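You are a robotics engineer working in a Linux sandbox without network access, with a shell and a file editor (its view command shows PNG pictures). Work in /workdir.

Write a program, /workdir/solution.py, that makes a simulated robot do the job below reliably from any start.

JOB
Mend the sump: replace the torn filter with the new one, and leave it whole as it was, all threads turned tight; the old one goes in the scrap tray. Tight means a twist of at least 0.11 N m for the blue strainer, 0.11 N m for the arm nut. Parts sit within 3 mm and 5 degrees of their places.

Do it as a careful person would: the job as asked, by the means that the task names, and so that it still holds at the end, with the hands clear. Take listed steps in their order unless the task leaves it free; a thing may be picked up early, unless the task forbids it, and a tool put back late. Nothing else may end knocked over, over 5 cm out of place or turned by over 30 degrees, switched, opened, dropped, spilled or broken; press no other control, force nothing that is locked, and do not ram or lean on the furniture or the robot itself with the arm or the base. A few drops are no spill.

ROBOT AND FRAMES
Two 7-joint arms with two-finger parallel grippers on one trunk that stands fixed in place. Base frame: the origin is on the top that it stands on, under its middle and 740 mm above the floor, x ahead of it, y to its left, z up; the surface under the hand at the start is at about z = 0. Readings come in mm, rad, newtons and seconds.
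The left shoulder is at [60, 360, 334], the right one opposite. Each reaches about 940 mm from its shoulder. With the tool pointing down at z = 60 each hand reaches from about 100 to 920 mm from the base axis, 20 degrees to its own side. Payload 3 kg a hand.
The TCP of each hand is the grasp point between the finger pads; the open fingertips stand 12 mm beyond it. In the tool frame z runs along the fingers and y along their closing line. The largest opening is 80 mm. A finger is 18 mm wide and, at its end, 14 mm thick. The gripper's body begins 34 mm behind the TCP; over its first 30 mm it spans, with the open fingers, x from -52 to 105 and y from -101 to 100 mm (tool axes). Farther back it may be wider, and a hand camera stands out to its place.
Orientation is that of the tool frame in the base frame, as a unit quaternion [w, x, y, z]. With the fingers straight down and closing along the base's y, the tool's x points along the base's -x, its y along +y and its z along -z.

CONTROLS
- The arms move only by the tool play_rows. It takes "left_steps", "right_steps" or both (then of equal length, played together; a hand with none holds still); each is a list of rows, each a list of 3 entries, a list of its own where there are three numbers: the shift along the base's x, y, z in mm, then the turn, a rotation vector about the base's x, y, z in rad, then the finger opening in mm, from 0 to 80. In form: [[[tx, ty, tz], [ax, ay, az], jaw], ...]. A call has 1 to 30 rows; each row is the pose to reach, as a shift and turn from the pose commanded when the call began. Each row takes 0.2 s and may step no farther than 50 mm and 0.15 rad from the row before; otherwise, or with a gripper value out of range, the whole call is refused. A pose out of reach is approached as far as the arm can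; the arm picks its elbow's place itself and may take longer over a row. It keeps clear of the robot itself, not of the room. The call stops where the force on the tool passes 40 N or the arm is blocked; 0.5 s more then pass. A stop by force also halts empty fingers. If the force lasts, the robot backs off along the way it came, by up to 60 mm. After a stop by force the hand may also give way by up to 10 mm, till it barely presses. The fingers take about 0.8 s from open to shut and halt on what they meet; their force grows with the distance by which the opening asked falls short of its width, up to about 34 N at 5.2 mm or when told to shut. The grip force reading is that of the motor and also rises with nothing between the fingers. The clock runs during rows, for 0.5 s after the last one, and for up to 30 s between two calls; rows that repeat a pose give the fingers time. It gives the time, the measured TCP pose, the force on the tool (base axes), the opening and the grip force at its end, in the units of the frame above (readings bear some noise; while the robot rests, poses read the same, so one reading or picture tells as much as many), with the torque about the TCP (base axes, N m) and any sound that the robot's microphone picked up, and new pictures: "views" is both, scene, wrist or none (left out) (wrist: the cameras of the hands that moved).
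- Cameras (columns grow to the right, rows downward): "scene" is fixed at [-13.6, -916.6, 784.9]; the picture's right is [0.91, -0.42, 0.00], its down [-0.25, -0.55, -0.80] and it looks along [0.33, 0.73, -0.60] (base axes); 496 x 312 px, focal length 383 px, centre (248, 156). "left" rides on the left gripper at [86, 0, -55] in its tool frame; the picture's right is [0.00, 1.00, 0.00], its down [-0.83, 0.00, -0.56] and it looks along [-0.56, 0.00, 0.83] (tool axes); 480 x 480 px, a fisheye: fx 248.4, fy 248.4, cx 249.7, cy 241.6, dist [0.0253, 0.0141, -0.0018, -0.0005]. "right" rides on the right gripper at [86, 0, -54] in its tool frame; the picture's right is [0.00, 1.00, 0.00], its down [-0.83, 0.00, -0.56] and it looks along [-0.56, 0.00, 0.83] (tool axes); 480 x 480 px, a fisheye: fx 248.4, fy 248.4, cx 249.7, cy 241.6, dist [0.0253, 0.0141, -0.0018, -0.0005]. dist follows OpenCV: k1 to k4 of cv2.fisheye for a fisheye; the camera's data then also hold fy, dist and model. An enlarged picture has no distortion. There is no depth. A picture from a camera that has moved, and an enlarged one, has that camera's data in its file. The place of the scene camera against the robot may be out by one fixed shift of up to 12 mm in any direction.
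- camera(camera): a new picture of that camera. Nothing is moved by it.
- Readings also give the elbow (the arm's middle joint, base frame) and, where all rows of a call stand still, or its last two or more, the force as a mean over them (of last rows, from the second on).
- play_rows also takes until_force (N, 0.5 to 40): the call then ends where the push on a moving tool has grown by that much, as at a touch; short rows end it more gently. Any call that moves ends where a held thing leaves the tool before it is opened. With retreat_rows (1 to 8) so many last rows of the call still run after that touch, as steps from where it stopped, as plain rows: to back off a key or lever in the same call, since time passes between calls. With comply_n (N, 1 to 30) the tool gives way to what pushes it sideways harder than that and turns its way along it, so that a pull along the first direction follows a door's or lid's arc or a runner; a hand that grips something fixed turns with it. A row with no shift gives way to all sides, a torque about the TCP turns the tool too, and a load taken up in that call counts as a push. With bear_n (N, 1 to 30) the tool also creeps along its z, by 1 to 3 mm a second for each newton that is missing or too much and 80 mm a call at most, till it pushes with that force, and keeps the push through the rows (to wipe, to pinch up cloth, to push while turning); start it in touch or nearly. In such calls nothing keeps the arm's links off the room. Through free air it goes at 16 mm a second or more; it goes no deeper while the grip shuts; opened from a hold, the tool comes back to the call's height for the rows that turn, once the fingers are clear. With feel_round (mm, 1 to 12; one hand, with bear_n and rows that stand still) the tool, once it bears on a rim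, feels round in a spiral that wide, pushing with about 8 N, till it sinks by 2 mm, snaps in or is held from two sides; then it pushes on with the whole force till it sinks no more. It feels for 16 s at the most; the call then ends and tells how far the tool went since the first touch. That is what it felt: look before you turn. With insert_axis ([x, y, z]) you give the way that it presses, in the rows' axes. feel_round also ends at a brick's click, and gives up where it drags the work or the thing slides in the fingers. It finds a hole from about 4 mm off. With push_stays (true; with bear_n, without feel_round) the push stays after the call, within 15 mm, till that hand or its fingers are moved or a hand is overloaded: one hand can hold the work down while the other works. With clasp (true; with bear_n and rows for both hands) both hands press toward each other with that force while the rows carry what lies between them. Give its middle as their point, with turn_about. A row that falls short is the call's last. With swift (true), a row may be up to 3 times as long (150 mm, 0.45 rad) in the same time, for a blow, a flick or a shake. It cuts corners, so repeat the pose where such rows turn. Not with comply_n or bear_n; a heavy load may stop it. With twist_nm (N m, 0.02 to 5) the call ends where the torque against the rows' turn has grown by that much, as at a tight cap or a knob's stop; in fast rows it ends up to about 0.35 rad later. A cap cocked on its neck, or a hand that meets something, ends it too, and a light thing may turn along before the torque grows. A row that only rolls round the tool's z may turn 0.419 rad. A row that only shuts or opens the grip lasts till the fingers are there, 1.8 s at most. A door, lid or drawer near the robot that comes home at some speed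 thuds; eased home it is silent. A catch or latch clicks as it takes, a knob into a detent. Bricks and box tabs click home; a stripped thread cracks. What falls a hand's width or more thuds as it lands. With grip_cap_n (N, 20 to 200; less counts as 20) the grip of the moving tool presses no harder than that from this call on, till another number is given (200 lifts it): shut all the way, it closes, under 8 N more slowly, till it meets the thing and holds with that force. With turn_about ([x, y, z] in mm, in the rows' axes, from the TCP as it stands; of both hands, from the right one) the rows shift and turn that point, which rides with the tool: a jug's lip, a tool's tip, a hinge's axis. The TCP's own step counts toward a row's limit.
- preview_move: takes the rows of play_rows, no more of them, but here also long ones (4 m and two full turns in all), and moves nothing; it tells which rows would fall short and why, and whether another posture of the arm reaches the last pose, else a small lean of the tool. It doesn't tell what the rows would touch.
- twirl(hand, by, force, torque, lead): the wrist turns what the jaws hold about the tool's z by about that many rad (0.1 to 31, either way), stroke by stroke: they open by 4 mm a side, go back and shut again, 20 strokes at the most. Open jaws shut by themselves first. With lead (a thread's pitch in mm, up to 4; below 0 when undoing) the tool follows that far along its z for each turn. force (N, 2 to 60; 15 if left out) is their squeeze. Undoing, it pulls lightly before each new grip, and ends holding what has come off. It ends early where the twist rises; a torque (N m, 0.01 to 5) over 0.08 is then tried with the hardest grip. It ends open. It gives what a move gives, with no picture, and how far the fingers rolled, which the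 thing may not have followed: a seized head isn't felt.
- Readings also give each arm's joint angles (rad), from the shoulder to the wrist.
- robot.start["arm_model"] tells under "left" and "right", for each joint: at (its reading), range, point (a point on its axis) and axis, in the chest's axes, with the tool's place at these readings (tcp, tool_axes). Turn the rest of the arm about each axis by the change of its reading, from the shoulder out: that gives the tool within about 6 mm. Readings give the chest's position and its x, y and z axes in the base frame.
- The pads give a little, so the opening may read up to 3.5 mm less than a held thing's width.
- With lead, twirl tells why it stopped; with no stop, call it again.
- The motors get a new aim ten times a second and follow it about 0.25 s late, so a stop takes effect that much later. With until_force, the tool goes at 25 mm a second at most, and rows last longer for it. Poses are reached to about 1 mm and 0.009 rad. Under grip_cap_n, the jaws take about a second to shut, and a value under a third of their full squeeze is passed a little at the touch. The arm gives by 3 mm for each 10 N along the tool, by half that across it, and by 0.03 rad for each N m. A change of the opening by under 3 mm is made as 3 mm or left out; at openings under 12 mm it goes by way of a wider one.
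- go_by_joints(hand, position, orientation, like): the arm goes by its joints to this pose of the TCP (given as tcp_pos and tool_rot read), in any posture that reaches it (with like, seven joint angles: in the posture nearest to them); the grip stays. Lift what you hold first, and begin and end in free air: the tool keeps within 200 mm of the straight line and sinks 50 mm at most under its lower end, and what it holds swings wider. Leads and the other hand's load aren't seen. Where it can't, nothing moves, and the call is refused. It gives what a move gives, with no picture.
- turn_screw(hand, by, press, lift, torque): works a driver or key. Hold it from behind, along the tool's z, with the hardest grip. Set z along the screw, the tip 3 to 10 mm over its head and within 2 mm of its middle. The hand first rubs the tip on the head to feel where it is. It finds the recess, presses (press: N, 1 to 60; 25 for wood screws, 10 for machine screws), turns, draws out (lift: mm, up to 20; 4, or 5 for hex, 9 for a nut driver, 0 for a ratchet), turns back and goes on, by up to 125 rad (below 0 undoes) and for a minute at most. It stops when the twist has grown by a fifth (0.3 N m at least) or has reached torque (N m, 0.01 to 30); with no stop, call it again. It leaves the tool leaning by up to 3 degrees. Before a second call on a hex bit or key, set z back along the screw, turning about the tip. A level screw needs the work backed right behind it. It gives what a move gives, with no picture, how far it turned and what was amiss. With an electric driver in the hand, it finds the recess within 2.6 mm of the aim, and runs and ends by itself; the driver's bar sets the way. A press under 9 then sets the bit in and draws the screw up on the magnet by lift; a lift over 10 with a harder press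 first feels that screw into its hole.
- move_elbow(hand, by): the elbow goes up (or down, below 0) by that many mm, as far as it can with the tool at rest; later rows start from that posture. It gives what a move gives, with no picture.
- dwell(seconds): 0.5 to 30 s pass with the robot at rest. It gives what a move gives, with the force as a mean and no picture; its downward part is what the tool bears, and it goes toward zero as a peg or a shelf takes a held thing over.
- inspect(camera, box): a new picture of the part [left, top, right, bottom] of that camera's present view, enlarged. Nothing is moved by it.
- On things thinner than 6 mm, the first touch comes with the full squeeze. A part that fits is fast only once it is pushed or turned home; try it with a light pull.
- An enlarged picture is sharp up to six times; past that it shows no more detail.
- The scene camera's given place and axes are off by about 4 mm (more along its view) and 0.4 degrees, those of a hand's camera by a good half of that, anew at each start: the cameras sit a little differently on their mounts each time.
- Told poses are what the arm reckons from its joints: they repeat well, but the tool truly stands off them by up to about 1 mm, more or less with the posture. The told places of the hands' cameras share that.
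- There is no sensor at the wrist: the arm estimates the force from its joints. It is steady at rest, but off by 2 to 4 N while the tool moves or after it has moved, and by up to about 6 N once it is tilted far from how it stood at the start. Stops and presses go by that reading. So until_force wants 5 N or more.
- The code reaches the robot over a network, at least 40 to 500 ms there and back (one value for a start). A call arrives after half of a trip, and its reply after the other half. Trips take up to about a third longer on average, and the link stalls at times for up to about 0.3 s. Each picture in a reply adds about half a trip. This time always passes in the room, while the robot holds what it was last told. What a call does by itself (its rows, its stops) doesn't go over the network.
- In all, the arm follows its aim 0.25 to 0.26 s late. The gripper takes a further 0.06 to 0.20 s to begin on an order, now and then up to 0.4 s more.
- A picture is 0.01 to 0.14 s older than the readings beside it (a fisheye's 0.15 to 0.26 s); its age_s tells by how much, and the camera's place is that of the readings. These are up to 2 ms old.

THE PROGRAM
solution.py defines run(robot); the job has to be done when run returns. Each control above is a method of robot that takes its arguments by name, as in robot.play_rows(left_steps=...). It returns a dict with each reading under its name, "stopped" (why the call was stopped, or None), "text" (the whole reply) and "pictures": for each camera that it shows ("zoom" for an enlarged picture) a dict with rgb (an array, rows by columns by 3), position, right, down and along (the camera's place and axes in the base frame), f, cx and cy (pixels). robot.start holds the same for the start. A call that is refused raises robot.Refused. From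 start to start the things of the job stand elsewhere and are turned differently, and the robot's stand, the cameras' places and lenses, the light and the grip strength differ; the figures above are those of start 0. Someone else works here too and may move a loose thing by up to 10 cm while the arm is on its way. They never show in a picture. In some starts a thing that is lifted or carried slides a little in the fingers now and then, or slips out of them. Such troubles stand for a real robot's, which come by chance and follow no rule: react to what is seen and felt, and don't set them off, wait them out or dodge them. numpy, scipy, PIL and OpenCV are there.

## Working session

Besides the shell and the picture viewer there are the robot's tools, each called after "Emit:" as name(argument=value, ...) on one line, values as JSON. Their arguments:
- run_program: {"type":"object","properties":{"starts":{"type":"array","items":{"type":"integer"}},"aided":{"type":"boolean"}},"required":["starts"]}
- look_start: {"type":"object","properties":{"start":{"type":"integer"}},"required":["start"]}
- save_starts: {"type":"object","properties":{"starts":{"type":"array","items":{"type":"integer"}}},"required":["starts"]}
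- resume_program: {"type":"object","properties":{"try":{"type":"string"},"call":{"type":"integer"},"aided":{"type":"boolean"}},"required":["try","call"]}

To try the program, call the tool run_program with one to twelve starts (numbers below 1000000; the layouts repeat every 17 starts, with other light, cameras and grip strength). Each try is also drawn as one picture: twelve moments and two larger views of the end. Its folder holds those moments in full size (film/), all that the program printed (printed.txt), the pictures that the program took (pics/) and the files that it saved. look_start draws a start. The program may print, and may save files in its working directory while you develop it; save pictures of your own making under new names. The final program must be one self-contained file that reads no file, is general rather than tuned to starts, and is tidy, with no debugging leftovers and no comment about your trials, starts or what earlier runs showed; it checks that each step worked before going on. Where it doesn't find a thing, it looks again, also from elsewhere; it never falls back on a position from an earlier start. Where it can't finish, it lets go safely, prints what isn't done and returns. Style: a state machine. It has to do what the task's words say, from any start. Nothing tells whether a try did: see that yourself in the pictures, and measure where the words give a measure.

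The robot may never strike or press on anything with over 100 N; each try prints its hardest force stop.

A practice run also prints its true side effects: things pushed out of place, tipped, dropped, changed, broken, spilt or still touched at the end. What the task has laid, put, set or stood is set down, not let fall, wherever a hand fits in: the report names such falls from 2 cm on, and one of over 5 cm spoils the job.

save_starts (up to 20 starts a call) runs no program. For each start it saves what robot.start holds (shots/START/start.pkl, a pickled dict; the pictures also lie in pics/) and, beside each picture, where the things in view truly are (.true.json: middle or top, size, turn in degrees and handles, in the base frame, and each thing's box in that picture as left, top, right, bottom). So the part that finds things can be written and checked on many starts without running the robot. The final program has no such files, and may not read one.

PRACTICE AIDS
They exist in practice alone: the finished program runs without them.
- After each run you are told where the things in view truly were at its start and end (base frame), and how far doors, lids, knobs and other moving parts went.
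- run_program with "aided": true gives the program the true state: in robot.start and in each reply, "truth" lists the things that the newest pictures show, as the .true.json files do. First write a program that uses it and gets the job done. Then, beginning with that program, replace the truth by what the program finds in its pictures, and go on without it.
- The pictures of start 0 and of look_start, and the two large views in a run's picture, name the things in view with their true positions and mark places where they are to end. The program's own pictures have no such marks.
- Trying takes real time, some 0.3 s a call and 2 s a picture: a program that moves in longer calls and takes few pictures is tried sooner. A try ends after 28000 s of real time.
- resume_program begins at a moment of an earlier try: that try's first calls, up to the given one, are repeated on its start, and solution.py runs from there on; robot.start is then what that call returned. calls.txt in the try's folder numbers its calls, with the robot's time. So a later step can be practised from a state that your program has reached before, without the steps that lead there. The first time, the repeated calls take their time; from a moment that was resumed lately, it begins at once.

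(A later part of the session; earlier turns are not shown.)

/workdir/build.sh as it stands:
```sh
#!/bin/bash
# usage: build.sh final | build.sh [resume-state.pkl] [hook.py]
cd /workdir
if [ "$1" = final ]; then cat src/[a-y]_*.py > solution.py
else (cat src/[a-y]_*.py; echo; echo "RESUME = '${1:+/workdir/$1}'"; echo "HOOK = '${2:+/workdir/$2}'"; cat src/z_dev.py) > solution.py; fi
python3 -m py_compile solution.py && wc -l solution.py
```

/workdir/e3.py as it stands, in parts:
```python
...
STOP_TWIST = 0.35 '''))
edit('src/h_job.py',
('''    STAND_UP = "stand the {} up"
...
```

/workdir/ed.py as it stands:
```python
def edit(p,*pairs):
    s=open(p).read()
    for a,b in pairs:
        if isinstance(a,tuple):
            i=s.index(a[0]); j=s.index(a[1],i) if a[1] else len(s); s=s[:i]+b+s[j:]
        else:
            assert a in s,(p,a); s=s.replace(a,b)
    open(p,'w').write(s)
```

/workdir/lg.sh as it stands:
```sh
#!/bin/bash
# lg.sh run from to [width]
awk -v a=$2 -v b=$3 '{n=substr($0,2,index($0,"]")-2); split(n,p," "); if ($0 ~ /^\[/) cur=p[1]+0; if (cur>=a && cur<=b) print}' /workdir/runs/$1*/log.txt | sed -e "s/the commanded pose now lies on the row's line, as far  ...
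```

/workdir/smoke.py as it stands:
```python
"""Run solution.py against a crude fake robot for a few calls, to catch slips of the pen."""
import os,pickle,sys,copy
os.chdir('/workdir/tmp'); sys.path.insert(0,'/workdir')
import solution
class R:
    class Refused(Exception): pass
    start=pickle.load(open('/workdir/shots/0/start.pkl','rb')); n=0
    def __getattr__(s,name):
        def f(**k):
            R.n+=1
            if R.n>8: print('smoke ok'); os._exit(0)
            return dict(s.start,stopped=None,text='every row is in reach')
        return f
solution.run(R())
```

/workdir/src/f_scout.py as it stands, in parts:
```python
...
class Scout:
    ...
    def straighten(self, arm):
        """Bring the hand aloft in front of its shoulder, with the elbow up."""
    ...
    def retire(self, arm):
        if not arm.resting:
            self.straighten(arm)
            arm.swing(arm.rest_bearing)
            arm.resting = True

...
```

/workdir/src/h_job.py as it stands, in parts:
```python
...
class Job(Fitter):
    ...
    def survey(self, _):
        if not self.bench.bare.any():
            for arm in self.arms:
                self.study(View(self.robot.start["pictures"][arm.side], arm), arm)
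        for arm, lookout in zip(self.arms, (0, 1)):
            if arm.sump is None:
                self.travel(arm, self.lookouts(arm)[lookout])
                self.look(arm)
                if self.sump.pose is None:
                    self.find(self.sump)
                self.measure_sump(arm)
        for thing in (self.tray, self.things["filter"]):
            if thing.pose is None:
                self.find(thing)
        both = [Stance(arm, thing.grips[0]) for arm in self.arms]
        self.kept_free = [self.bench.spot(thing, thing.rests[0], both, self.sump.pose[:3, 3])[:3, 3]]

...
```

```bash
cd /workdir && ./lg.sh 033_start8 284 340 250 | grep -v "locate\|photo" | cut -c1-250
```

```text
[284 536.9] follow r 2 (417.4 -380.8 159.9 y41.2 l0.1) F [0.3,0.63,0.02] Tz -0.11 o 72.8 J [-0.0,-0.2,-0.1,2.9,-0.0,0.5,-0.8] 
[284 536.9] INJECTED DROP torn filter (417.4 -380.9 107.9 y41.2 l0.1)
[285 538.6] play r 2 (417.3 -380.8 159.9 y41.2 l0.1) F [0.32,0.63,0.06] Tz -0.11 o 0.0 J [-0.0,-0.2,-0.1,2.9,-0.0,0.5,-0.8] 
[286 541.2] after_slip r 0 {'seconds': 2} (417.3 -380.8 159.9 y41.2 l0.1) F [0.34,0.63,0.02] Tz -0.09 o 0.0 J [-0.0,-0.2,-0.1,2.9,-0.0,0.5,-0.8] 
[286 541.2] PRINT Trouble: the torn filter slipped in the right hand.
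[286 541.2] STATE RECOVER 
[287 544.3] play r 12 {uf: 12} (417.7 -380.4 192.3 y41.2 l0.1) F [-1.1,0.9,-0.9] Tz -0.1 o 0.0 J [-0.0,-0.3,-0.1,2.8,-0.0,0.6,-0.8] 
[287 544.3] STATE FIND torn filter
[289 546.2] play r 5 (417.3 -380.7 250.0 y41.7 l0.2) F [0.82,2.93,1.03] Tz -0.01 o 0.0 J [-0.0,-0.5,-0.1,2.8,-0.0,0.8,-0.8] 
[290 546.2] examine [torn filter:(164.9 -405.3 24.1 y43.3 l90.0),(417.3 -380.9 107.9 y41.2 l0.1)] -> True 0.5s TRUE [185.0,-385.0,23.0] y133.0 t90 [-11.0,57.0]
[290 546.2] STATE SET_RIGHT torn filter
[290 546.2] plan [torn filter:(164.9 -405.3 24.1 y43.3 l90.0),None,False] -> [<right (201.7 -370.6 28.0 y43.3 l50.0) 1.09>,None] 0.1s
[292 549.6] play r 10 (211.8 -371.4 143.1 y43.3 l48.0) F [-0.9,2.5,1.9] Tz 0.06 o 67.7 J [0.0,-0.3,0.3,3.0,-0.3,1.2,-0.3] ["row 9: the arm was blocked (arm near the robot's body); the commanded pose is now the measured one"]
[292 549.6] PRINT Trouble: the right arm stopped on its way: row 9: the arm was blocked (arm near the robot's body); the commanded pose is now the measured one.
[292 549.6] STATE RECOVER 
[293 550.7] play r 1 (211.8 -371.4 143.1 y43.3 l47.9) F [-0.96,2.47,1.92] Tz 0.07 o 79.6 J [0.0,-0.3,0.3,3.0,-0.3,1.2,-0.3] 
[294 553.7] play r 12 {uf: 12} (211.9 -371.5 175.6 y43.3 l47.9) F [-0.4,0.7,0.6] Tz 0.03 o 79.6 J [0.1,-0.5,0.3,3.0,-0.2,1.3,-0.3] 
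[294 553.7] STATE SET_RIGHT torn filter
[294 553.7] plan [torn filter:(164.9 -405.3 24.1 y43.3 l90.0),None,False] -> [<right (201.7 -370.6 28.0 y43.3 l50.0) 1.09>,None] 0.1s
[295 553.7] preview_move ["right hand would fall short: row 1,2,3,4,5,6 (row 1: the arm would meet the robot's body; short by 18.0 mm and 0.017 rad; no clear posture reaches the last pose from here; it does with the tool turned by [0.122,0.122,-0.192
[296 553.7] preview_move ["right hand would fall short: row 1,2,3,4,5,6 (row 1: the arm would meet the robot's body; short by 18.0 mm and 0.017 rad; no clear posture reaches the last pose from here; it does with the tool turned by [0.122,0.122,-0.192
[297 553.7] preview_move ["right hand would fall short: row 11,12,13,14,15,16 (row 11: the arm would meet the robot's body; short by 12.0 mm and 0.0 rad; no clear posture reaches the last pose from here; it does with the tool turned by [0.122,0.122,-
[298 553.7] preview_move ["right hand would fall short: row 11,12,13,14,15,16 (row 11: the arm would meet the robot's body; short by 9.0 mm and 0.0 rad; no clear posture reaches the last pose from here; it does with the tool turned by [0.122,0.122,-0
[298 553.7] PRINT Trouble: there is no clear way for the right hand.
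[298 553.7] STATE RECOVER 
[299 555.3] play r 1 (211.8 -371.6 175.5 y43.3 l47.9) F [-0.4,0.67,0.59] Tz 0.03 o 79.6 J [0.1,-0.5,0.3,3.0,-0.2,1.3,-0.3] 
[300 558.4] play r 12 {uf: 12} (212.1 -371.3 207.6 y43.3 l47.9) F [-0.6,1.3,0.1] Tz -0.17 o 79.6 J [0.1,-0.6,0.3,3.0,-0.2,1.5,-0.4] 
[300 558.4] STATE SET_RIGHT torn filter
[300 558.4] plan [torn filter:(164.9 -405.3 24.1 y43.3 l90.0),None,False] -> [<left (187.8 -385.1 29.5 y-159.2 l26.0) 1.57>,None] 0.1s
[302 561.7] play r 12 (480.2 -360.4 450.2 y-0.1 l0.3) F [1.66,2.48,2.12] Tz 0.02 o 79.6 J [-0.1,-0.4,0.1,2.2,0.1,1.4,-0.0] 
[303 565.7] swing r 0 (-117.7 -740.3 449.7 y-115.2 l0.1) F [1.9,0.7,-0.2] Tz -0.01 o 79.6 J [-2.1,-0.4,0.0,2.2,0.0,1.4,-0.0] 
[304 567.5] swing l 0 (479.9 359.7 449.8 y0.2 l0.3) F [-0.4,-0.6,0.8] Tz 0.1 o 74.5 J [0.0,-0.4,0.0,2.2,-0.0,1.4,0.0] 
[305 567.5] preview_move ['left hand would fall short: row 21,22,23,24,25,26,27 (row 21: the arm would meet the other arm; short by 9.0 mm and 0.035 rad; no clear posture reaches the last pose from here; it does with the tool turned by [-0.227,0.122,
[306 567.5] preview_move ['left hand would fall short: row 15,16,17 (row 15: the arm would meet the other arm; short by 18.0 mm and 0.07 rad; no clear posture reaches the last pose from here; it does with the tool turned by [-0.227,0.122,0.087] rad a
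[307 567.5] preview_move ['left hand would fall short: row 15,16,17 (row 15: the arm would meet the other arm; short by 17.0 mm and 0.052 rad; no clear posture reaches the last pose from here; it does with the tool turned by [-0.227,0.122,0.087] rad 
[308 567.5] preview_move ['left hand would fall short: row 14,15,16,17,18,19,20 (row 14: the arm would meet the other arm; short by 63.0 mm and 0.157 rad; no clear posture reaches the last pose from here; it does with the tool turned by [-0.227,0.122
[308 567.5] PRINT Trouble: there is no clear way for the left hand.
[308 567.5] STATE RECOVER 
[308 567.5] STATE SET_RIGHT torn filter
[308 567.5] plan [torn filter:(164.9 -405.3 24.1 y43.3 l90.0),None,False] -> [<left (188.0 -386.1 29.5 y178.3 l26.0) 2.24>,None] 0.1s
[309 567.5] preview_move ['left hand would fall short: row 24 (row 24: the arm would meet the other arm; short by 19.0 mm and 0.07 rad; another posture of the arm reaches the last pose)']
[310 567.5] preview_move ['left hand would fall short: row 16 (row 16: the arm would meet the other arm; short by 16.0 mm and 0.07 rad; another posture of the arm reaches the last pose)']
[311 567.5] preview_move ['left hand would fall short: row 16 (row 16: the arm would meet the other arm; short by 21.0 mm and 0.07 rad; another posture of the arm reaches the last pose)']
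[312 567.5] preview_move ['left hand would fall short: row 18,19 (row 18: the arm would meet the other arm; short by 11.0 mm and 0.0 rad; another posture of the arm reaches the last pose)']
[312 567.5] PRINT Trouble: there is no clear way for the left hand.
[312 567.5] STATE RECOVER 
[312 567.5] STATE SET_RIGHT torn filter
[312 567.5] PRINT Trouble: no hand can get at the torn filter or its place.
[312 567.5] STATE RECOVER 
[312 567.5] STATE FIND torn filter
[314 570.8] play l 2 (479.9 359.9 449.7 y0.2 l0.3) F [-0.31,-0.63,0.98] Tz 0.08 o 79.9 J [0.0,-0.4,0.0,2.2,0.0,1.4,0.0] 
[315 572.7] swing l 0 (423.5 570.1 449.2 y30.0 l0.3) F [0.2,-1.0,-0.1] Tz 0.15 o 79.9 J [-0.5,-0.4,0.0,2.2,0.0,1.4,-0.0] 
[316 576.9] swing r 0 (479.8 -359.7 449.9 y-0.2 l0.4) F [0.4,0.8,-0.2] Tz -0.09 o 79.6 J [-0.0,-0.4,0.0,2.2,-0.0,1.4,0.0] 
[318 579.8] play r 10 (381.5 -498.9 250.1 y21.6 l0.2) F [0.58,1.64,-0.47] Tz -0.03 o 79.6 J [-0.1,-0.5,-0.3,2.8,-0.2,0.9,-0.6] 
[319 579.8] examine [torn filter:(164.2 -405.9 24.1 y43.0 l90.0),(164.9 -405.3 24.1 y43.3 l90.0)] -> True 0.7s TRUE [185.0,-385.0,23.0] y133.0 t90 [-11.0,57.0]
[319 579.8] STATE SET_RIGHT torn filter
[319 579.8] plan [torn filter:(164.2 -405.9 24.1 y43.0 l90.0),None,False] -> [<right (201.2 -371.4 28.0 y43.0 l50.0) 1.09>,None] 0.1s
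[320 579.8] preview_move ["right hand would fall short: row 8,9,10,11,12,13 (row 8: the arm would meet the robot's body; short by 10.0 mm and 0.035 rad; no clear posture reaches the last pose from here; it does with the tool turned by [0.122,0.122,-0
[321 579.8] preview_move ["right hand would fall short: row 8,9,10,11,12,13 (row 8: the arm would meet the robot's body; short by 12.0 mm and 0.052 rad; no clear posture reaches the last pose from here; it does with the tool turned by [0.122,0.122,-0
[322 579.8] preview_move ["right hand would fall short: row 14,15,16,17,18,19 (row 14: the arm would meet the robot's body; short by 13.0 mm and 0.0 rad; no clear posture reaches the last pose from here; it does with the tool turned by [0.122,0.122,-
[323 579.8] preview_move ["right hand would fall short: row 14,15,16,17,18,19 (row 14: the arm would meet the robot's body; short by 10.0 mm and 0.035 rad; no clear posture reaches the last pose from here; it does with the tool turned by [0.122,0.122
[323 579.8] PRINT Trouble: there is no clear way for the right hand.
[323 579.8] STATE RECOVER 
[323 579.8] STATE SET_RIGHT torn filter
[323 579.8] plan [torn filter:(164.2 -405.9 24.1 y43.0 l90.0),None,False] -> [<left (187.2 -385.8 29.5 y-159.5 l26.0) 1.58>,None] 0.1s
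[325 584.2] play r 10 (479.4 -359.7 450.1 y0.0 l0.3) F [0.33,2.56,0.78] Tz -0.16 o 67.7 J [-0.0,-0.4,0.0,2.2,0.0,1.4,-0.0] 
[326 588.4] swing r 0 (-117.8 -740.3 449.7 y-115.2 l0.1) F [2.1,0.3,-0.6] Tz -0.07 o 67.7 J [-2.1,-0.4,0.0,2.2,0.0,1.4,-0.0] 
[327 590.1] swing l 0 (479.9 359.5 450.1 y-0.1 l0.3) F [0.3,-0.3,0.3] Tz 0.15 o 79.9 J [0.0,-0.4,0.0,2.2,-0.0,1.4,0.0] 
[328 590.1] preview_move ['left hand would fall short: row 21,22,23,24,25,26,27 (row 21: the arm would meet the other arm; short by 10.0 mm and 0.035 rad; no clear posture reaches the last pose from here; it does with the tool turned by [-0.227,0.122
[329 590.1] preview_move ['left hand would fall short: row 14,15,16,17 (row 14: the arm would meet the other arm; short by 3.0 mm and 0.017 rad; no clear posture reaches the last pose from here; it does with the tool turned by [-0.227,0.122,0.087] ra
[330 590.1] preview_move ['left hand would fall short: row 16,17,18 (row 16: the arm would meet the other arm; short by 19.0 mm and 0.052 rad; no clear posture reaches the last pose from here; it does with the tool turned by [-0.227,0.122,0.087] rad 
[331 590.1] preview_move ['left hand would fall short: row 14,15,16,17,18,19,20 (row 14: the arm would meet the other arm; short by 64.0 mm and 0.175 rad; no clear posture reaches the last pose from here; it does with the tool turned by [-0.227,0.122
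[331 590.1] PRINT Trouble: there is no clear way for the left hand.
[331 590.1] STATE RECOVER 
[331 590.1] STATE SET_RIGHT torn filter
[331 590.1] plan [torn filter:(164.2 -405.9 24.1 y43.0 l90.0),None,False] -> [<left (187.4 -386.8 29.5 y178.0 l26.0) 2.26>,None] 0.1s
[332 590.1] preview_move ['left hand would fall short: row 23,24,25,26,27,28,29 (row 23: the arm would meet the other arm; short by 12.0 mm and 0.052 rad; another posture of the arm reaches the last pose)']
[333 590.1] preview_move ['left hand would fall short: row 15,16 (row 15: the arm would meet the other arm; short by 11.0 mm and 0.052 rad; another posture of the arm reaches the last pose)']
[334 590.1] preview_move ['left hand would fall short: row 16 (row 16: the arm would meet the other arm; short by 21.0 mm and 0.07 rad; another posture of the arm reaches the last pose)']
[335 590.1] preview_move ['left hand would fall short: row 18,19 (row 18: the arm would meet the other arm; short by 11.0 mm and 0.0 rad; another posture of the arm reaches the last pose)']
[335 590.1] PRINT Trouble: there is no clear way for the left hand.
[335 590.1] STATE RECOVER 
[335 590.1] STATE SET_RIGHT torn filter
[335 590.1] PRINT Trouble: no hand can get at the torn filter or its place.
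[335 590.1] STATE RECOVER 
[335 590.1] STATE FIND torn filter
[337 593.1] play l 2 (479.7 360.3 449.7 y-0.1 l0.1) F [0.21,-0.38,0.91] Tz -0.03 o 79.9 J [0.0,-0.4,0.0,2.2,0.0,1.4,-0.0] 
[338 595.0] swing l 0 (423.4 569.8 449.7 y30.0 l0.2) F [-0.1,-1.8,0.7] Tz -0.01 o 79.9 J [-0.5,-0.4,0.0,2.2,0.0,1.4,-0.0] 
[339 599.2] swing r 0 (479.5 -360.0 449.8 y-0.0 l0.3) F [0.0,1.2,0.4] Tz -0.09 o 67.7 J [-0.0,-0.4,0.0,2.2,0.0,1.4,-0.0] 
```

```bash
cd /workdir && grep -n "passed\|40 N\|force on the tool p" runs/033_start6/log.txt | cut -c1-330; grep -c . runs/033_start6/log.txt
```

```text
293:[269  450.1]     play r 27 {'until_force': 7.0} (410.7 -383.7 55.7 y41.2 l0.1) F [-2.9, 1.5, -0.8] Tz -0.12 o 46.5 J [-0.0, 0.2, -0.0, 2.9, 0.1, 0.1, -0.8] ['stopped in row 19 (right hand): the force on the tool passed its limit at 40 N (the readings are from after the stop); the commanded pose is now the measured one']
1056
```

View /workdir/runs/033_start3/film.png

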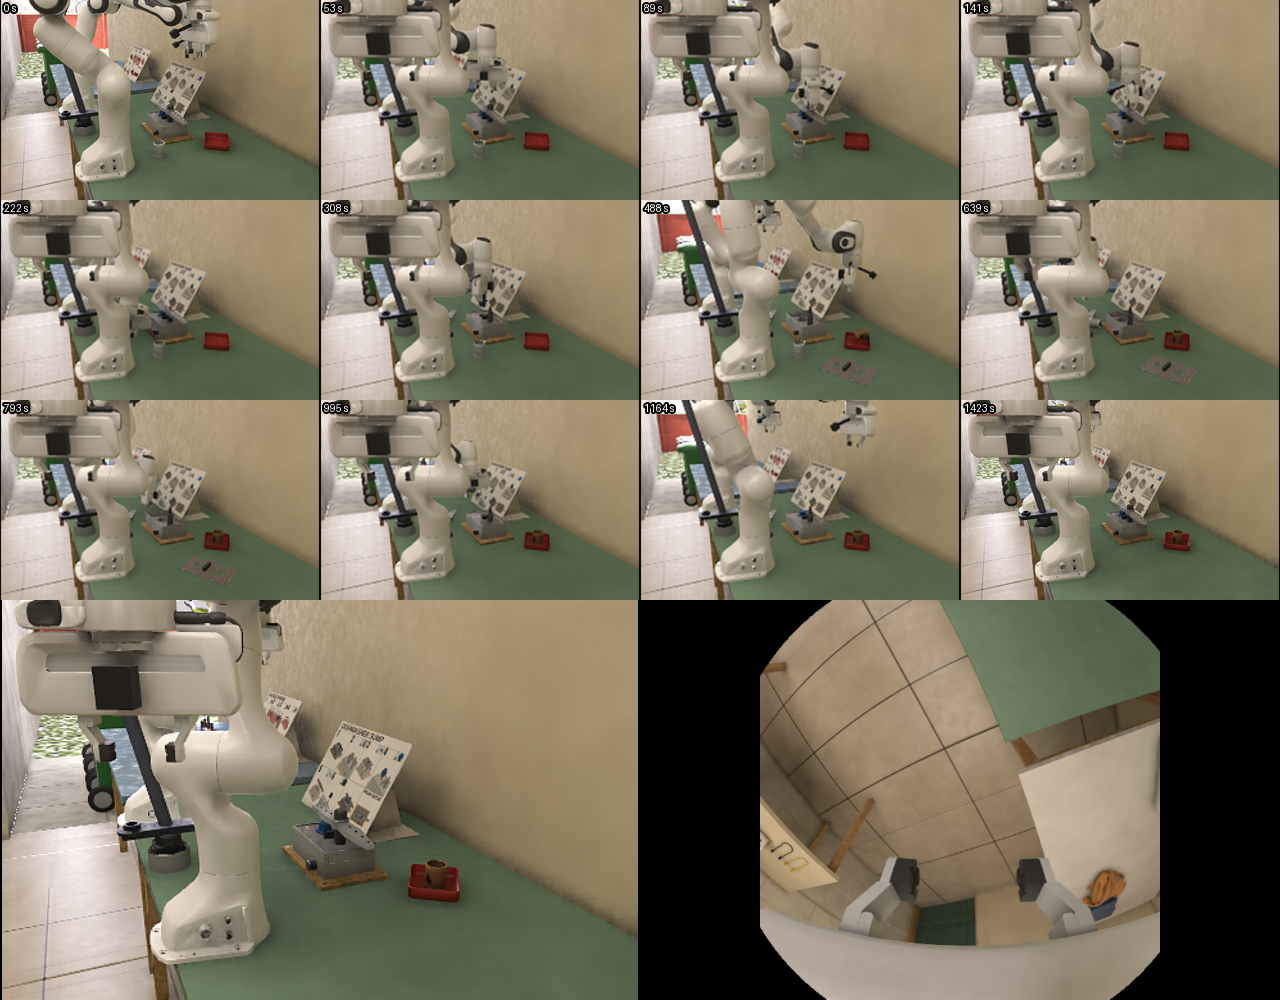

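```bash
cd /workdir && ./lg.sh 033_start6 264 276 230 | sed 's/ J \[[^]]*\]//'; echo; ./lg.sh 033_start4 690 716 200 | sed 's/ J \[[^]]*\]//'; echo; ./lg.sh 033_start9 396 425 220 | sed 's/ J \[[^]]*\]//' | grep -v "locate"
```

```text
[264 443.8] play r 15 (412.1 -386.4 165.8 y40.6 l0.2) F [-2.8,0.67,-1.11] Tz -0.06 o 46.5 
[265 443.8] photo sight<scrap<work torn filter believed (412.0 -386.3 113.8 y40.6 l0.2) TRUE [412.0,-387.0,143.0] y-128.0 t0 [114.0,171.0]
[265 443.8] locate [.,scrap tray:(410.9 -383.9 0.0 y119.0 l0.0),[ 412.5 -386.4 0. ],160,[[.,(412.0 -386.3 113.8 y40.6 l0.2)]]] -> True 0.2s TRUE [407.0,-386.0,14.0] y-61.0 t0 [0.0,28.0]
[265 443.8] sight [right,scrap tray:(410.9 -383.9 0.0 y119.0 l0.0)] -> None 0.3s TRUE [407.0,-386.0,14.0] y-61.0 t0 [0.0,28.0]
[267 445.6] play r 3 (410.6 -383.2 124.9 y41.2 l0.1) F [-3.4,-0.37,0.15] Tz 0.07 o 46.5 
[268 445.6] photo check_grip<set_down<scrap torn filter believed (410.6 -383.1 72.9 y41.2 l0.1) TRUE [410.0,-384.0,102.0] y-127.0 t0 [73.0,130.0]
[268 445.6] seen_in_hand [(410.3 -382.8 72.9 y41.2 l0.2),0.83]
[269 450.1] play r 27 {uf: 7.0} (410.7 -383.7 55.7 y41.2 l0.1) F [-2.9,1.5,-0.8] Tz -0.12 o 46.5 ['row 19: the force on the tool passed its limit at 40 N (the readings are from after the stop); t
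[270 451.1] play r 1 (410.7 -383.7 55.7 y41.2 l0.1) F [-2.96,1.55,-0.56] Tz -0.1 o 59.5 
[271 452.2] play r 3 {uf: 5} (411.0 -383.7 52.0 y41.2 l0.1) F [-0.7,-0.1,-0.1] Tz -0.12 o 59.5 
[272 453.2] play r 1 (411.0 -383.7 51.9 y41.2 l0.1) F [-0.68,-0.14,-0.03] Tz -0.12 o 73.6 
[273 456.1] play r 12 {uf: 12} (410.8 -383.5 83.9 y41.2 l0.1) F [-1.4,0.7,-1.2] Tz -0.01 o 73.6 
[275 457.4] play r 3 (410.5 -384.3 115.5 y41.1 l0.1) F [-2.41,0.7,-0.89] Tz 0.12 o 73.6 
[276 457.4] photo sight<set_down<scrap
[276 457.4] locate [.,torn filter:(410.4 -383.8 4.0 y-13.6 l0.0),[ 410.4 -383.4 4. ],160,[]] -> True 0.4s TRUE [410.0,-385.0,33.0] y-127.0 t0 [4.0,61.0]
[276 457.4] sight [right,torn filter:(410.4 -383.8 4.0 y-13.6 l0.0)] -> None 0.5s TRUE [410.0,-385.0,33.0] y-127.0 t0 [4.0,61.0]
[276 457.4] set_down [right,(410.9 -383.9 4.0 y119.0 l0.0)] -> None 1.0s
[276 457.4] STATE PUT_IN filter
[276 457.4] plan [filter:(255.2 -282.8 0.0 y-7.7 l0.0),(319.7 -10.4 12.0 y-0.0 l0.0),True] -> [<left (255.2 -282.8 52.0 y-118.1 l0.0) 0.67>,None] 0.0s

[690 1192.0] play r 3 (319.7 -96.4 189.3 y89.9 l0.1) F [-0.67,-0.09,-0.31] Tz 0.25 o 54.0 
[691 1192.0] photo put_in<work<work
[691 1192.0] confirm [.,spray arm:(318.4 -95.2 112.0 y0.2 l0.0)] -> True 0.0s TRUE [321.0,-94.0,123.0] y-90.0 t0 [112.0,134.0]
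[691 1192.0] STATE PUT_IN arm nut
[691 1192.0] plan [arm nut:(309.0 169.5 0.0 y95.8 l0.0),(318.4 -95.2 135.0 y0.2 l0.0),True] -> [<right (309.0 169.5 14.5 y109.8 l0.0) 0.00>,None] 0.1s
[693 1195.0] play r 10 (308.7 169.2 124.2 y109.7 l0.4) F [-1.01,0.64,-0.84] Tz 0.18 o 51.1 
[694 1195.0] photo sight<approach<fetch
[694 1195.0] locate [.,arm nut:(309.4 169.7 0.0 y66.1 l0.0),[309. 169.5 0. ],160,[]] -> True 0.4s TRUE [311.0,169.0,11.0] y-63.0 t0 [0.0,21.0]
[694 1195.0] sight [right,arm nut:(309.4 169.7 0.0 y66.1 l0.0)] -> None 0.4s TRUE [311.0,169.0,11.0] y-63.0 t0 [0.0,21.0]
[696 1196.8] play r 3 (308.7 169.7 107.6 y109.7 l0.4) F [-0.72,-0.85,-0.07] Tz 0.32 o 51.1 
[697 1196.8] photo sight<approach<fetch
[697 1196.8] locate [.,arm nut:(309.1 169.9 0.0 y43.4 l0.0),[309.4 169.7 0. ],160,[]] -> True 0.4s TRUE [311.0,169.0,11.0] y-63.0 t0 [0.0,21.0]
[697 1196.8] sight [right,arm nut:(309.1 169.9 0.0 y43.4 l0.0)] -> None 0.4s TRUE [311.0,169.0,11.0] y-63.0 t0 [0.0,21.0]
[698 1199.0] play r 6 (309.2 169.6 41.4 y109.7 l0.2) F [0.4,-0.2,-0.8] Tz 0.46 o 51.1 
[699 1201.8] play r 11 {uf: 7.0} (308.9 170.0 14.8 y109.7 l0.2) F [0.1,-0.2,-1.0] Tz 0.32 o 51.1 
[700 1203.2] play r 2 (308.8 170.0 14.9 y109.7 l0.2) F [0.01,-0.37,-1.16] Tz 0.32 o 31.1 
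[701 1203.2] photo grasp<fetch<put_in arm nut believed (308.8 170.0 0.4 y109.7 l0.2) TRUE [310.0,169.0,11.0] y-63.0 t0 [0.0,21.0]
[701 1203.2] seen_in_hand [(308.3 169.1 0.2 y109.7 l0.2),0.78]
[702 1205.3] play r 7 {uf: 20} (309.3 169.8 26.9 y109.7 l0.2) F [0.0,-0.5,-1.4] Tz 0.29 o 31.1 
[702 1205.3] fetch [arm nut:None,(318.4 -95.2 135.0 y0.2 l0.0)] -> right 1.3s
[704 1209.7] play r 18 (318.0 -94.8 177.7 y-179.2 l0.2) F [0.29,-0.36,-0.24] Tz 0.24 o 31.1 
[705 1209.7] photo check_grip<line_up<insert arm nut believed (317.9 -94.8 163.2 y-179.2 l0.2) TRUE [320.0,-95.0,173.0] y8.0 t0 [163.0,184.0]
[705 1209.7] seen_in_hand [(318.6 -94.5 162.8 y-179.2 l0.2),0.84]
[705 1209.7] fit_sump [[.],(318.2 -49.8 0.0 y-0.0 l0.0),[[.,(318.6 -94.5 162.8 y-179.2 l0.2)]]] -> [(318.8 -49.6 -0.5 y-0.0 l0.3),0.91,None] 0.1s
[705 1209.7] line_up [right,(0.0 -45.0 147.0 y-179.2 l0.0)] -> (317.3 -95.2 161.9 y-179.2 l180.0) 0.2s
[706 1210.9] play r 2 (317.2 -94.7 177.5 y-179.2 l0.2) F [0.2,0.0,-0.4] Tz 0.2 o 31.1 
[707 1212.5] play r 5 {uf: 7.0} (316.8 -94.8 168.3 y-179.2 l0.2) F [0.6,-0.8,0.2] Tz 0.35 o 31.1 
[708 1214.1] play r 7 {uf: 7.0} (317.8 -95.0 162.9 y-179.2 l0.2) F [-0.6,-1.3,-0.3] Tz 0.19 o 30.3 ["row 5: FORCE; "]
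[708 1214.1] insert [right] -> None 0.4s
[709 1220.2] play r 22 {'twist_nm': 0.35} (321.3 -94.9 162.9 y0.6 l0.3) F [9.7,-2.7,0.4] Tz 0.27 o 30.3 
[710 1221.8] play r 5 {uf: 9} (318.7 -94.7 169.4 y0.9 l0.2) F [0.0,0.5,-1.3] Tz 0.15 o 30.3 
[710 1221.8] PRINT Trouble: the arm nut didn't take its thread.
[710 1221.8] STATE RECOVER 
[711 1224.3] play r 10 {uf: 20} (318.5 -94.5 195.6 y0.9 l0.2) F [-0.8,0.2,-1.5] Tz 0.08 o 30.3 
[711 1224.3] spot [arm nut:None,(0.0 0.0 0.0 y0.0 l0.0),[<right None inf>],[319. -94.4 194.9],[[ 510. -150. 0.]]] -> (310.0 170.0 0.0 y0.0 l0.0) 0.1s
[713 1229.4] play r 21 (309.1 170.4 107.5 y109.4 l0.1) F [0.09,-0.7,-0.83] Tz 0.18 o 30.3 
[714 1229.4] photo check_grip<set_down<put_aside arm nut believed (309.6 169.9 92.6 y109.4 l0.1) TRUE [311.0,168.0,103.0] y-56.0 t4 [91.0,115.0]
[714 1229.4] seen_in_hand [(308.9 167.9 93.0 y109.3 l0.1),0.66]
[715 1234.8] play r 30 {uf: 7.0} (309.5 170.9 15.7 y110.0 l0.1) F [-0.4,0.0,-1.1] Tz 0.3 o 30.3 ["row 23: FORCE; "]
[716 1235.8] play r 1 (309.5 170.8 15.6 y110.0 l0.1) F [-0.44,-0.04,-1.42] Tz 0.31 o 43.7 

[396 710.4] play r 14 {uf: 7.0} (320.1 -54.3 134.8 y90.2 l0.3) F [-0.4,1.0,0.6] Tz 0.22 o 49.5 
[397 714.0] play r 16 {uf: 7.0} (320.3 -54.0 87.5 y90.2 l0.4) F [0.3,1.6,-0.1] Tz 0.03 o 49.5 ["row 15: FORCE; "]
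[397 714.0] insert [right] -> None 0.4s
[398 715.0] play r 1 (320.3 -54.0 87.5 y90.2 l0.4) F [0.2,1.26,0.6] Tz 0.05 o 63.6 
[399 718.0] play r 12 {uf: 12} (320.5 -54.2 119.3 y90.0 l0.2) F [-1.0,1.8,0.8] Tz -0.23 o 63.6 
[401 719.9] play r 5 (320.2 -54.4 149.3 y90.0 l0.3) F [-1.03,1.17,1.07] Tz -0.11 o 63.6 
[402 719.9] photo put_in<work<work
[402 719.9] confirm [.,steel screen:(319.7 -50.0 70.0 y0.1 l0.0)] -> True 0.0s TRUE [320.0,-50.0,81.0] y-90.0 t0 [70.0,91.0]
[402 719.9] STATE PUT_IN blue strainer
[402 719.9] plan [blue strainer:(310.8 -268.8 0.0 y-112.4 l0.0),(319.6 -10.0 47.0 y0.1 l0.0),True] -> [<left (310.8 -268.8 45.0 y-113.3 l0.0) 0.00>,None] 0.1s
[404 724.1] play r 15 (479.4 -360.1 450.3 y-0.1 l0.1) F [-1.77,1.87,0.95] Tz -0.11 o 63.6 
[405 728.8] swing r 0 (479.8 -359.8 449.9 y0.1 l0.3) F [0.1,2.1,1.2] Tz -0.02 o 63.6 
[406 733.0] swing r 0 (-117.9 -740.2 450.0 y-114.9 l0.1) F [0.1,0.7,1.9] Tz -0.05 o 63.6 
[407 735.4] swing l 0 (479.8 360.3 449.7 y0.1 l0.2) F [-0.9,0.2,0.5] Tz -0.07 o 60.1 
[409 741.1] play l 24 (310.3 -269.1 154.5 y-113.1 l0.1) F [-0.49,-1.8,1.74] Tz 0.09 o 53.0 
[410 741.1] photo sight<approach<fetch
[410 741.1] sight [left,blue strainer:(267.4 -272.0 34.4 y87.2 l113.0)] -> None 1.2s TRUE [268.0,-250.0,25.0] y-7.0 t113 [-12.0,61.0]
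[410 741.1] PRINT Trouble: no hand can get at the blue strainer or its place.
[410 741.1] STATE RECOVER 
[411 743.6] play l 1 (310.5 -269.0 154.6 y-113.1 l0.1) F [-0.74,-1.51,1.9] Tz 0.09 o 67.1 
[412 746.6] play l 12 {uf: 12} (310.6 -268.9 187.4 y-113.1 l0.1) F [-1.1,-0.1,0.7] Tz 0.06 o 67.1 
[412 746.6] STATE SET_RIGHT blue strainer
[412 746.6] plan [blue strainer:(267.4 -272.0 34.4 y87.2 l113.0),None,False] -> [<left (269.4 -248.5 30.6 y-137.8 l12.0) 1.60>,None] 0.1s
[414 749.0] play l 7 (269.3 -249.0 141.2 y-137.8 l12.0) F [0.21,0.06,1.35] Tz 0.12 o 80.0 
[415 749.0] photo sight<approach<fetch
[415 749.0] sight [left,blue strainer:(267.1 -272.7 34.4 y87.6 l113.0)] -> None 1.0s TRUE [268.0,-250.0,25.0] y-7.0 t113 [-12.0,61.0]
[417 752.2] play l 5 (269.5 -248.6 87.8 y-137.8 l12.0) F [-0.06,-0.79,2.21] Tz 0.27 o 80.0 
[418 752.2] photo sight<approach<fetch
[418 752.2] sight [left,blue strainer:(267.3 -271.5 34.4 y86.0 l113.0)] -> None 1.1s TRUE [268.0,-250.0,25.0] y-7.0 t113 [-12.0,61.0]
[419 754.5] play l 2 (270.1 -247.8 68.0 y-138.8 l11.9) F [0.9,0.0,2.0] Tz 0.18 o 80.0 
[420 757.7] play l 13 {uf: 7.0} (269.4 -248.2 30.9 y-138.8 l11.9) F [-0.2,-0.9,1.7] Tz 0.3 o 80.0 
[421 759.6] play l 2 (269.4 -248.2 30.9 y-138.8 l11.9) F [0.0,-0.9,1.75] Tz 0.29 o 52.6 
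[422 759.6] photo grasp<fetch<clear_away blue strainer believed (267.0 -271.7 34.6 y86.2 l112.8) TRUE [269.0,-251.0,24.0] y-7.0 t112 [-12.0,61.0]
[423 761.9] play l 7 {uf: 20} (270.2 -248.2 42.9 y-138.8 l11.9) F [0.2,-0.8,0.8] Tz 0.06 o 52.6 
[423 761.9] fetch [blue strainer:None] -> left 2.5s
[423 761.9] spot [blue strainer:None,(15.2 16.0 11.9 y-158.8 l63.6),[<left None inf>],[400. 0. 0.],[[350. 170. 0.]]] -> (241.5 191.2 11.9 y96.2 l63.6) 0.2s
[425 767.7] play l 23 (226.9 205.4 98.5 y-105.3 l55.1) F [-0.3,-1.04,1.05] Tz 0.02 o 52.6 
```

```bash
cd /workdir && grep -h "passed its limit" runs/*/log.txt | sed 's/.*limit at \([0-9]*\) N.*/\1/' | sort -n | uniq -c; grep -l "passed its limit" runs/*/log.txt; cat > e1.py <<'EOF'
from ed import edit
edit('src/h_job.py',
("""        for arm in self.arms:
            self.retire(arm)
        self.checked = True
""", """        for arm in sorted(self.arms, key=lambda arm: arm.resting):
            self.straighten(arm)
        self.checked = True
"""))
EOF
python3 e1.py; ./build.sh && python3 -u smoke.py | tail -3
```

```text
      5 40
      2 45
      1 49
      2 50
      1 54
runs/020_start30/log.txt
runs/024_start25/log.txt
runs/025_start38/log.txt
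runs/027_start37/log.txt
runs/029_start51/log.txt
runs/029_start55/log.txt
runs/029_start56/log.txt
runs/033_start6/log.txt
2056 solution.py
smoke ok
```

Emit:
run_program(starts=[60,61,62,63,64,65,66,67,68,69,70,71], aided=false)

```text
start 60: the program ran to its end; ended at 1312 s after 674 calls; force stops 1, the hardest at 40 N; side effects: none; picture: runs/034_start60/film.png
truly, at the start (base frame, mm): filter middle [307.0, -406.0, 29.0], turned 92.0 degrees; steel screen middle [320.0, -50.0, 81.0], turned -90.0 degrees; spray arm middle [320.0, -95.0, 123.0], turned -90.0 degrees; blue strainer middle [320.0, -10.0, 72.0], turned -90.0 degrees; arm nut middle [320.0, -95.0, 146.0], turned -90.0 degrees; scrap tray top [478.0, -289.0, 4.0], turned -94.0 degrees; sump leaflet middle [550.0, 148.0, 133.0], turned -84.0 degrees; scrap tray middle [478.0, -289.0, 14.0], turned -94.0 degrees
truly, at the end (base frame, mm): steel screen middle [319.0, -50.0, 81.0], turned -90.0 degrees; spray arm middle [321.0, -96.0, 123.0], turned -90.0 degrees; blue strainer middle [320.0, -10.0, 72.0], turned -81.0 degrees; arm nut middle [320.0, -95.0, 146.0], turned 8.0 degrees; torn filter middle [478.0, -291.0, 33.0], turned 11.0 degrees; scrap tray top [478.0, -289.0, 4.0], turned -94.0 degrees; sump leaflet middle [550.0, 148.0, 133.0], turned -84.0 degrees; scrap tray middle [478.0, -289.0, 14.0], turned -94.0 degrees
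@153 TAKE_OFF spray arm: Trouble: the spray arm slipped in the right hand.
@218 TAKE_OFF spray arm: Trouble: the spray arm slipped in the right hand.
@674 CHECK : The sump is mended.

start 61: the program ran to its end; ended at 869 s after 511 calls; force stops 0; side effects: none; picture: runs/034_start61/film.png
truly, at the start (base frame, mm): filter middle [418.0, -462.0, 29.0], turned 138.0 degrees; steel screen middle [370.0, -100.0, 81.0], turned -90.0 degrees; spray arm middle [370.0, -145.0, 123.0], turned -90.0 degrees; blue strainer middle [370.0, -60.0, 72.0], turned -90.0 degrees; arm nut middle [370.0, -145.0, 146.0], turned -90.0 degrees; scrap tray top [346.0, -325.0, 4.0], turned 63.0 degrees; scrap tray middle [346.0, -325.0, 14.0], turned 63.0 degrees; sump leaflet middle [609.0, 208.0, 133.0], turned -92.0 degrees
truly, at the end (base frame, mm): steel screen middle [370.0, -100.0, 81.0], turned -90.0 degrees; spray arm middle [371.0, -144.0, 123.0], turned -90.0 degrees; blue strainer middle [370.0, -60.0, 72.0], turned -7.0 degrees; arm nut middle [370.0, -145.0, 146.0], turned 10.0 degrees; torn filter middle [348.0, -324.0, 33.0], turned -112.0 degrees; scrap tray top [346.0, -325.0, 4.0], turned 63.0 degrees; sump leaflet middle [609.0, 208.0, 133.0], turned -92.0 degrees
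@511 CHECK : The sump is mended.

start 62: the program ran to its end; ended at 914 s after 501 calls; force stops 0; side effects: none; picture: runs/034_start62/film.png
truly, at the start (base frame, mm): filter middle [80.0, -187.0, 29.0], turned -116.0 degrees; steel screen middle [320.0, -50.0, 81.0], turned -90.0 degrees; spray arm middle [320.0, -95.0, 123.0], turned -90.0 degrees; blue strainer middle [320.0, -10.0, 72.0], turned -90.0 degrees; arm nut middle [320.0, -95.0, 146.0], turned -90.0 degrees; scrap tray top [391.0, -289.0, 4.0], turned 62.0 degrees; sump leaflet middle [513.0, 285.0, 133.0], turned -86.0 degrees; scrap tray middle [391.0, -289.0, 14.0], turned 62.0 degrees
truly, at the end (base frame, mm): steel screen middle [320.0, -50.0, 81.0], turned -90.0 degrees; spray arm middle [320.0, -94.0, 123.0], turned -90.0 degrees; blue strainer middle [320.0, -10.0, 72.0], turned -82.0 degrees; arm nut middle [320.0, -95.0, 146.0], turned 46.0 degrees; torn filter middle [393.0, -291.0, 33.0], turned -108.0 degrees; scrap tray top [391.0, -289.0, 4.0], turned 62.0 degrees; sump leaflet middle [513.0, 285.0, 133.0], turned -86.0 degrees
@501 CHECK : The sump is mended.

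start 63: the program ran to its end; ended at 851 s after 491 calls; force stops 0; side effects: none; picture: runs/034_start63/film.png
truly, at the start (base frame, mm): filter middle [136.0, -113.0, 29.0], turned 167.0 degrees; steel screen middle [320.0, -50.0, 81.0], turned -90.0 degrees; spray arm middle [320.0, -95.0, 123.0], turned -90.0 degrees; blue strainer middle [320.0, -10.0, 72.0], turned -90.0 degrees; arm nut middle [320.0, -95.0, 146.0], turned -90.0 degrees; scrap tray top [256.0, -371.0, 4.0], turned -87.0 degrees; sump leaflet middle [548.0, 231.0, 133.0], turned -86.0 degrees; scrap tray middle [256.0, -371.0, 14.0], turned -87.0 degrees
truly, at the end (base frame, mm): steel screen middle [321.0, -50.0, 81.0], turned -90.0 degrees; spray arm middle [320.0, -94.0, 123.0], turned -90.0 degrees; blue strainer middle [320.0, -10.0, 72.0], turned -96.0 degrees; arm nut middle [320.0, -95.0, 146.0], turned 41.0 degrees; torn filter middle [255.0, -374.0, 33.0], turned -165.0 degrees; scrap tray top [256.0, -371.0, 4.0], turned -87.0 degrees; sump leaflet middle [548.0, 231.0, 133.0], turned -86.0 degrees
@491 CHECK : The sump is mended.

start 64: the program ran to its end; ended at 1075 s after 525 calls; force stops 0; side effects: none; picture: runs/034_start64/film.png
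truly, at the start (base frame, mm): filter middle [192.0, -229.0, 29.0], turned 29.0 degrees; steel screen middle [370.0, -200.0, 81.0], turned -90.0 degrees; spray arm middle [370.0, -245.0, 123.0], turned -90.0 degrees; blue strainer middle [370.0, -160.0, 72.0], turned -90.0 degrees; arm nut middle [370.0, -245.0, 146.0], turned -90.0 degrees; scrap tray top [302.0, -497.0, 4.0], turned 158.0 degrees; sump leaflet middle [602.0, 72.0, 133.0], turned -98.0 degrees; scrap tray middle [302.0, -497.0, 14.0], turned 158.0 degrees
truly, at the end (base frame, mm): steel screen middle [370.0, -200.0, 81.0], turned -90.0 degrees; spray arm middle [370.0, -246.0, 123.0], turned -90.0 degrees; blue strainer middle [370.0, -160.0, 72.0], turned -7.0 degrees; arm nut middle [370.0, -245.0, 146.0], turned 9.0 degrees; torn filter middle [302.0, -496.0, 33.0], turned 156.0 degrees; scrap tray top [302.0, -497.0, 4.0], turned 158.0 degrees
@525 CHECK : The sump is mended.

start 65: the program ran to its end; ended at 1062 s after 524 calls; force stops 0; side effects: none; picture: runs/034_start65/film.png
truly, at the start (base frame, mm): filter middle [316.0, -443.0, 29.0], turned 9.0 degrees; steel screen middle [320.0, -250.0, 81.0], turned -90.0 degrees; spray arm middle [320.0, -295.0, 123.0], turned -90.0 degrees; blue strainer middle [320.0, -210.0, 72.0], turned -90.0 degrees; arm nut middle [320.0, -295.0, 146.0], turned -90.0 degrees; scrap tray top [176.0, -617.0, 4.0], turned 42.0 degrees; sump leaflet middle [579.0, -5.0, 133.0], turned -89.0 degrees; scrap tray middle [176.0, -617.0, 14.0], turned 42.0 degrees
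truly, at the end (base frame, mm): steel screen middle [320.0, -250.0, 81.0], turned -90.0 degrees; spray arm middle [320.0, -296.0, 123.0], turned -90.0 degrees; blue strainer middle [320.0, -210.0, 72.0], turned -96.0 degrees; arm nut middle [320.0, -295.0, 146.0], turned 2.0 degrees; torn filter middle [178.0, -616.0, 33.0], turned 144.0 degrees; scrap tray top [176.0, -617.0, 4.0], turned 42.0 degrees
@524 CHECK : The sump is mended.

start 66: the program ran to its end; ended at 900 s after 493 calls; force stops 0; side effects: none; picture: runs/034_start66/film.png
truly, at the start (base frame, mm): filter middle [164.0, -166.0, 29.0], turned -148.0 degrees; steel screen middle [370.0, -50.0, 81.0], turned -90.0 degrees; spray arm middle [370.0, -95.0, 123.0], turned -90.0 degrees; blue strainer middle [370.0, -10.0, 72.0], turned -90.0 degrees; arm nut middle [370.0, -95.0, 146.0], turned -90.0 degrees; scrap tray top [348.0, -432.0, 4.0], turned -93.0 degrees; sump leaflet middle [595.0, 90.0, 133.0], turned -86.0 degrees; scrap tray middle [348.0, -432.0, 14.0], turned -93.0 degrees
truly, at the end (base frame, mm): steel screen middle [370.0, -50.0, 81.0], turned -90.0 degrees; spray arm middle [370.0, -94.0, 123.0], turned -90.0 degrees; blue strainer middle [370.0, -10.0, 72.0], turned -95.0 degrees; arm nut middle [370.0, -95.0, 146.0], turned 10.0 degrees; torn filter middle [351.0, -434.0, 33.0], turned -151.0 degrees; scrap tray top [348.0, -432.0, 4.0], turned -93.0 degrees
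@493 CHECK : The sump is mended.

start 67: the program ran to its end; ended at 911 s after 521 calls; force stops 0; side effects: none; picture: runs/034_start67/film.png
truly, at the start (base frame, mm): filter middle [145.0, -252.0, 29.0], turned 92.0 degrees; steel screen middle [320.0, -50.0, 81.0], turned -90.0 degrees; spray arm middle [320.0, -95.0, 123.0], turned -90.0 degrees; blue strainer middle [320.0, -10.0, 72.0], turned -90.0 degrees; arm nut middle [320.0, -95.0, 146.0], turned -90.0 degrees; scrap tray top [468.0, -386.0, 4.0], turned -58.0 degrees; sump leaflet middle [550.0, 134.0, 133.0], turned -81.0 degrees; scrap tray middle [468.0, -386.0, 14.0], turned -58.0 degrees
truly, at the end (base frame, mm): steel screen middle [320.0, -51.0, 81.0], turned -90.0 degrees; spray arm middle [321.0, -94.0, 123.0], turned -90.0 degrees; blue strainer middle [320.0, -10.0, 72.0], turned -95.0 degrees; arm nut middle [320.0, -95.0, 146.0], turned 10.0 degrees; torn filter middle [468.0, -386.0, 33.0], turned -136.0 degrees; scrap tray top [468.0, -386.0, 4.0], turned -58.0 degrees; sump leaflet middle [550.0, 134.0, 133.0], turned -81.0 degrees; scrap tray middle [468.0, -386.0, 14.0], turned -58.0 degrees
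@521 CHECK : The sump is mended.

start 68: the program ran to its end; ended at 988 s after 521 calls; force stops 0; side effects: none; picture: runs/034_start68/film.png
truly, at the start (base frame, mm): filter middle [252.0, -309.0, 29.0], turned 118.0 degrees; steel screen middle [320.0, -50.0, 81.0], turned -90.0 degrees; spray arm middle [320.0, -95.0, 123.0], turned -90.0 degrees; blue strainer middle [320.0, -10.0, 72.0], turned -90.0 degrees; arm nut middle [320.0, -95.0, 146.0], turned -90.0 degrees; scrap tray top [361.0, -405.0, 4.0], turned -95.0 degrees; sump leaflet middle [564.0, 181.0, 133.0], turned -84.0 degrees; scrap tray middle [361.0, -405.0, 14.0], turned -95.0 degrees
truly, at the end (base frame, mm): steel screen middle [320.0, -50.0, 81.0], turned -90.0 degrees; spray arm middle [320.0, -94.0, 123.0], turned -90.0 degrees; blue strainer middle [320.0, -10.0, 72.0], turned -7.0 degrees; arm nut middle [320.0, -95.0, 146.0], turned 154.0 degrees; torn filter middle [364.0, -406.0, 33.0], turned -111.0 degrees; scrap tray top [361.0, -405.0, 4.0], turned -95.0 degrees; sump leaflet middle [564.0, 181.0, 133.0], turned -84.0 degrees
@521 CHECK : The sump is mended.

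start 69: the program ran to its end; ended at 929 s after 521 calls; force stops 1, the hardest at 45 N; side effects: none; picture: runs/034_start69/film.png
truly, at the start (base frame, mm): filter middle [148.0, -210.0, 29.0], turned 145.0 degrees; steel screen middle [370.0, -100.0, 81.0], turned -90.0 degrees; spray arm middle [370.0, -145.0, 123.0], turned -90.0 degrees; blue strainer middle [370.0, -60.0, 72.0], turned -90.0 degrees; arm nut middle [370.0, -145.0, 146.0], turned -90.0 degrees; scrap tray top [469.0, -356.0, 4.0], turned -59.0 degrees; sump leaflet middle [603.0, 118.0, 133.0], turned -87.0 degrees; scrap tray middle [469.0, -356.0, 14.0], turned -59.0 degrees
truly, at the end (base frame, mm): steel screen middle [370.0, -100.0, 81.0], turned -90.0 degrees; spray arm middle [370.0, -144.0, 123.0], turned -90.0 degrees; blue strainer middle [370.0, -60.0, 72.0], turned -98.0 degrees; arm nut middle [370.0, -145.0, 146.0], turned 10.0 degrees; torn filter middle [469.0, -356.0, 33.0], turned -139.0 degrees; scrap tray top [469.0, -356.0, 4.0], turned -59.0 degrees; scrap tray middle [469.0, -356.0, 14.0], turned -59.0 degrees
@521 CHECK : The sump is mended.

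start 70: the program ran to its end; ended at 962 s after 523 calls; force stops 0; side effects: none; picture: runs/034_start70/film.png
truly, at the start (base frame, mm): filter middle [133.0, -210.0, 29.0], turned -41.0 degrees; steel screen middle [370.0, -100.0, 81.0], turned -90.0 degrees; spray arm middle [370.0, -145.0, 123.0], turned -90.0 degrees; blue strainer middle [370.0, -60.0, 72.0], turned -90.0 degrees; arm nut middle [370.0, -145.0, 146.0], turned -90.0 degrees; scrap tray top [262.0, -428.0, 4.0], turned 10.0 degrees; sump leaflet middle [590.0, 130.0, 133.0], turned -78.0 degrees; scrap tray middle [262.0, -428.0, 14.0], turned 10.0 degrees
truly, at the end (base frame, mm): steel screen middle [370.0, -100.0, 81.0], turned -90.0 degrees; spray arm middle [371.0, -145.0, 123.0], turned -90.0 degrees; blue strainer middle [370.0, -60.0, 72.0], turned -96.0 degrees; arm nut middle [370.0, -145.0, 146.0], turned 5.0 degrees; torn filter middle [262.0, -431.0, 33.0], turned 152.0 degrees; scrap tray top [262.0, -428.0, 4.0], turned 10.0 degrees; sump leaflet middle [590.0, 130.0, 133.0], turned -78.0 degrees
@523 CHECK : The sump is mended.

start 71: the program ran to its end; ended at 1154 s after 576 calls; force stops 1, the hardest at 40 N; side effects: none; picture: runs/034_start71/film.png
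truly, at the start (base frame, mm): filter middle [245.0, -350.0, 29.0], turned 87.0 degrees; steel screen middle [370.0, -150.0, 81.0], turned -90.0 degrees; spray arm middle [370.0, -195.0, 123.0], turned -90.0 degrees; blue strainer middle [370.0, -110.0, 72.0], turned -90.0 degrees; arm nut middle [370.0, -195.0, 146.0], turned -90.0 degrees; scrap tray top [523.0, -362.0, 4.0], turned -125.0 degrees; sump leaflet middle [586.0, 138.0, 133.0], turned -90.0 degrees; scrap tray middle [523.0, -362.0, 14.0], turned -125.0 degrees
truly, at the end (base frame, mm): steel screen middle [370.0, -150.0, 81.0], turned -90.0 degrees; spray arm middle [370.0, -195.0, 123.0], turned -90.0 degrees; blue strainer middle [370.0, -110.0, 72.0], turned 10.0 degrees; arm nut middle [370.0, -195.0, 146.0], turned 2.0 degrees; torn filter middle [525.0, -365.0, 33.0], turned -20.0 degrees; scrap tray top [523.0, -362.0, 4.0], turned -125.0 degrees; sump leaflet middle [586.0, 138.0, 133.0], turned -90.0 degrees; scrap tray middle [523.0, -362.0, 14.0], turned -125.0 degrees
@363 PUT_IN steel screen: Trouble: the steel screen has slid in the fingers.
@576 CHECK : The sump is mended.
```

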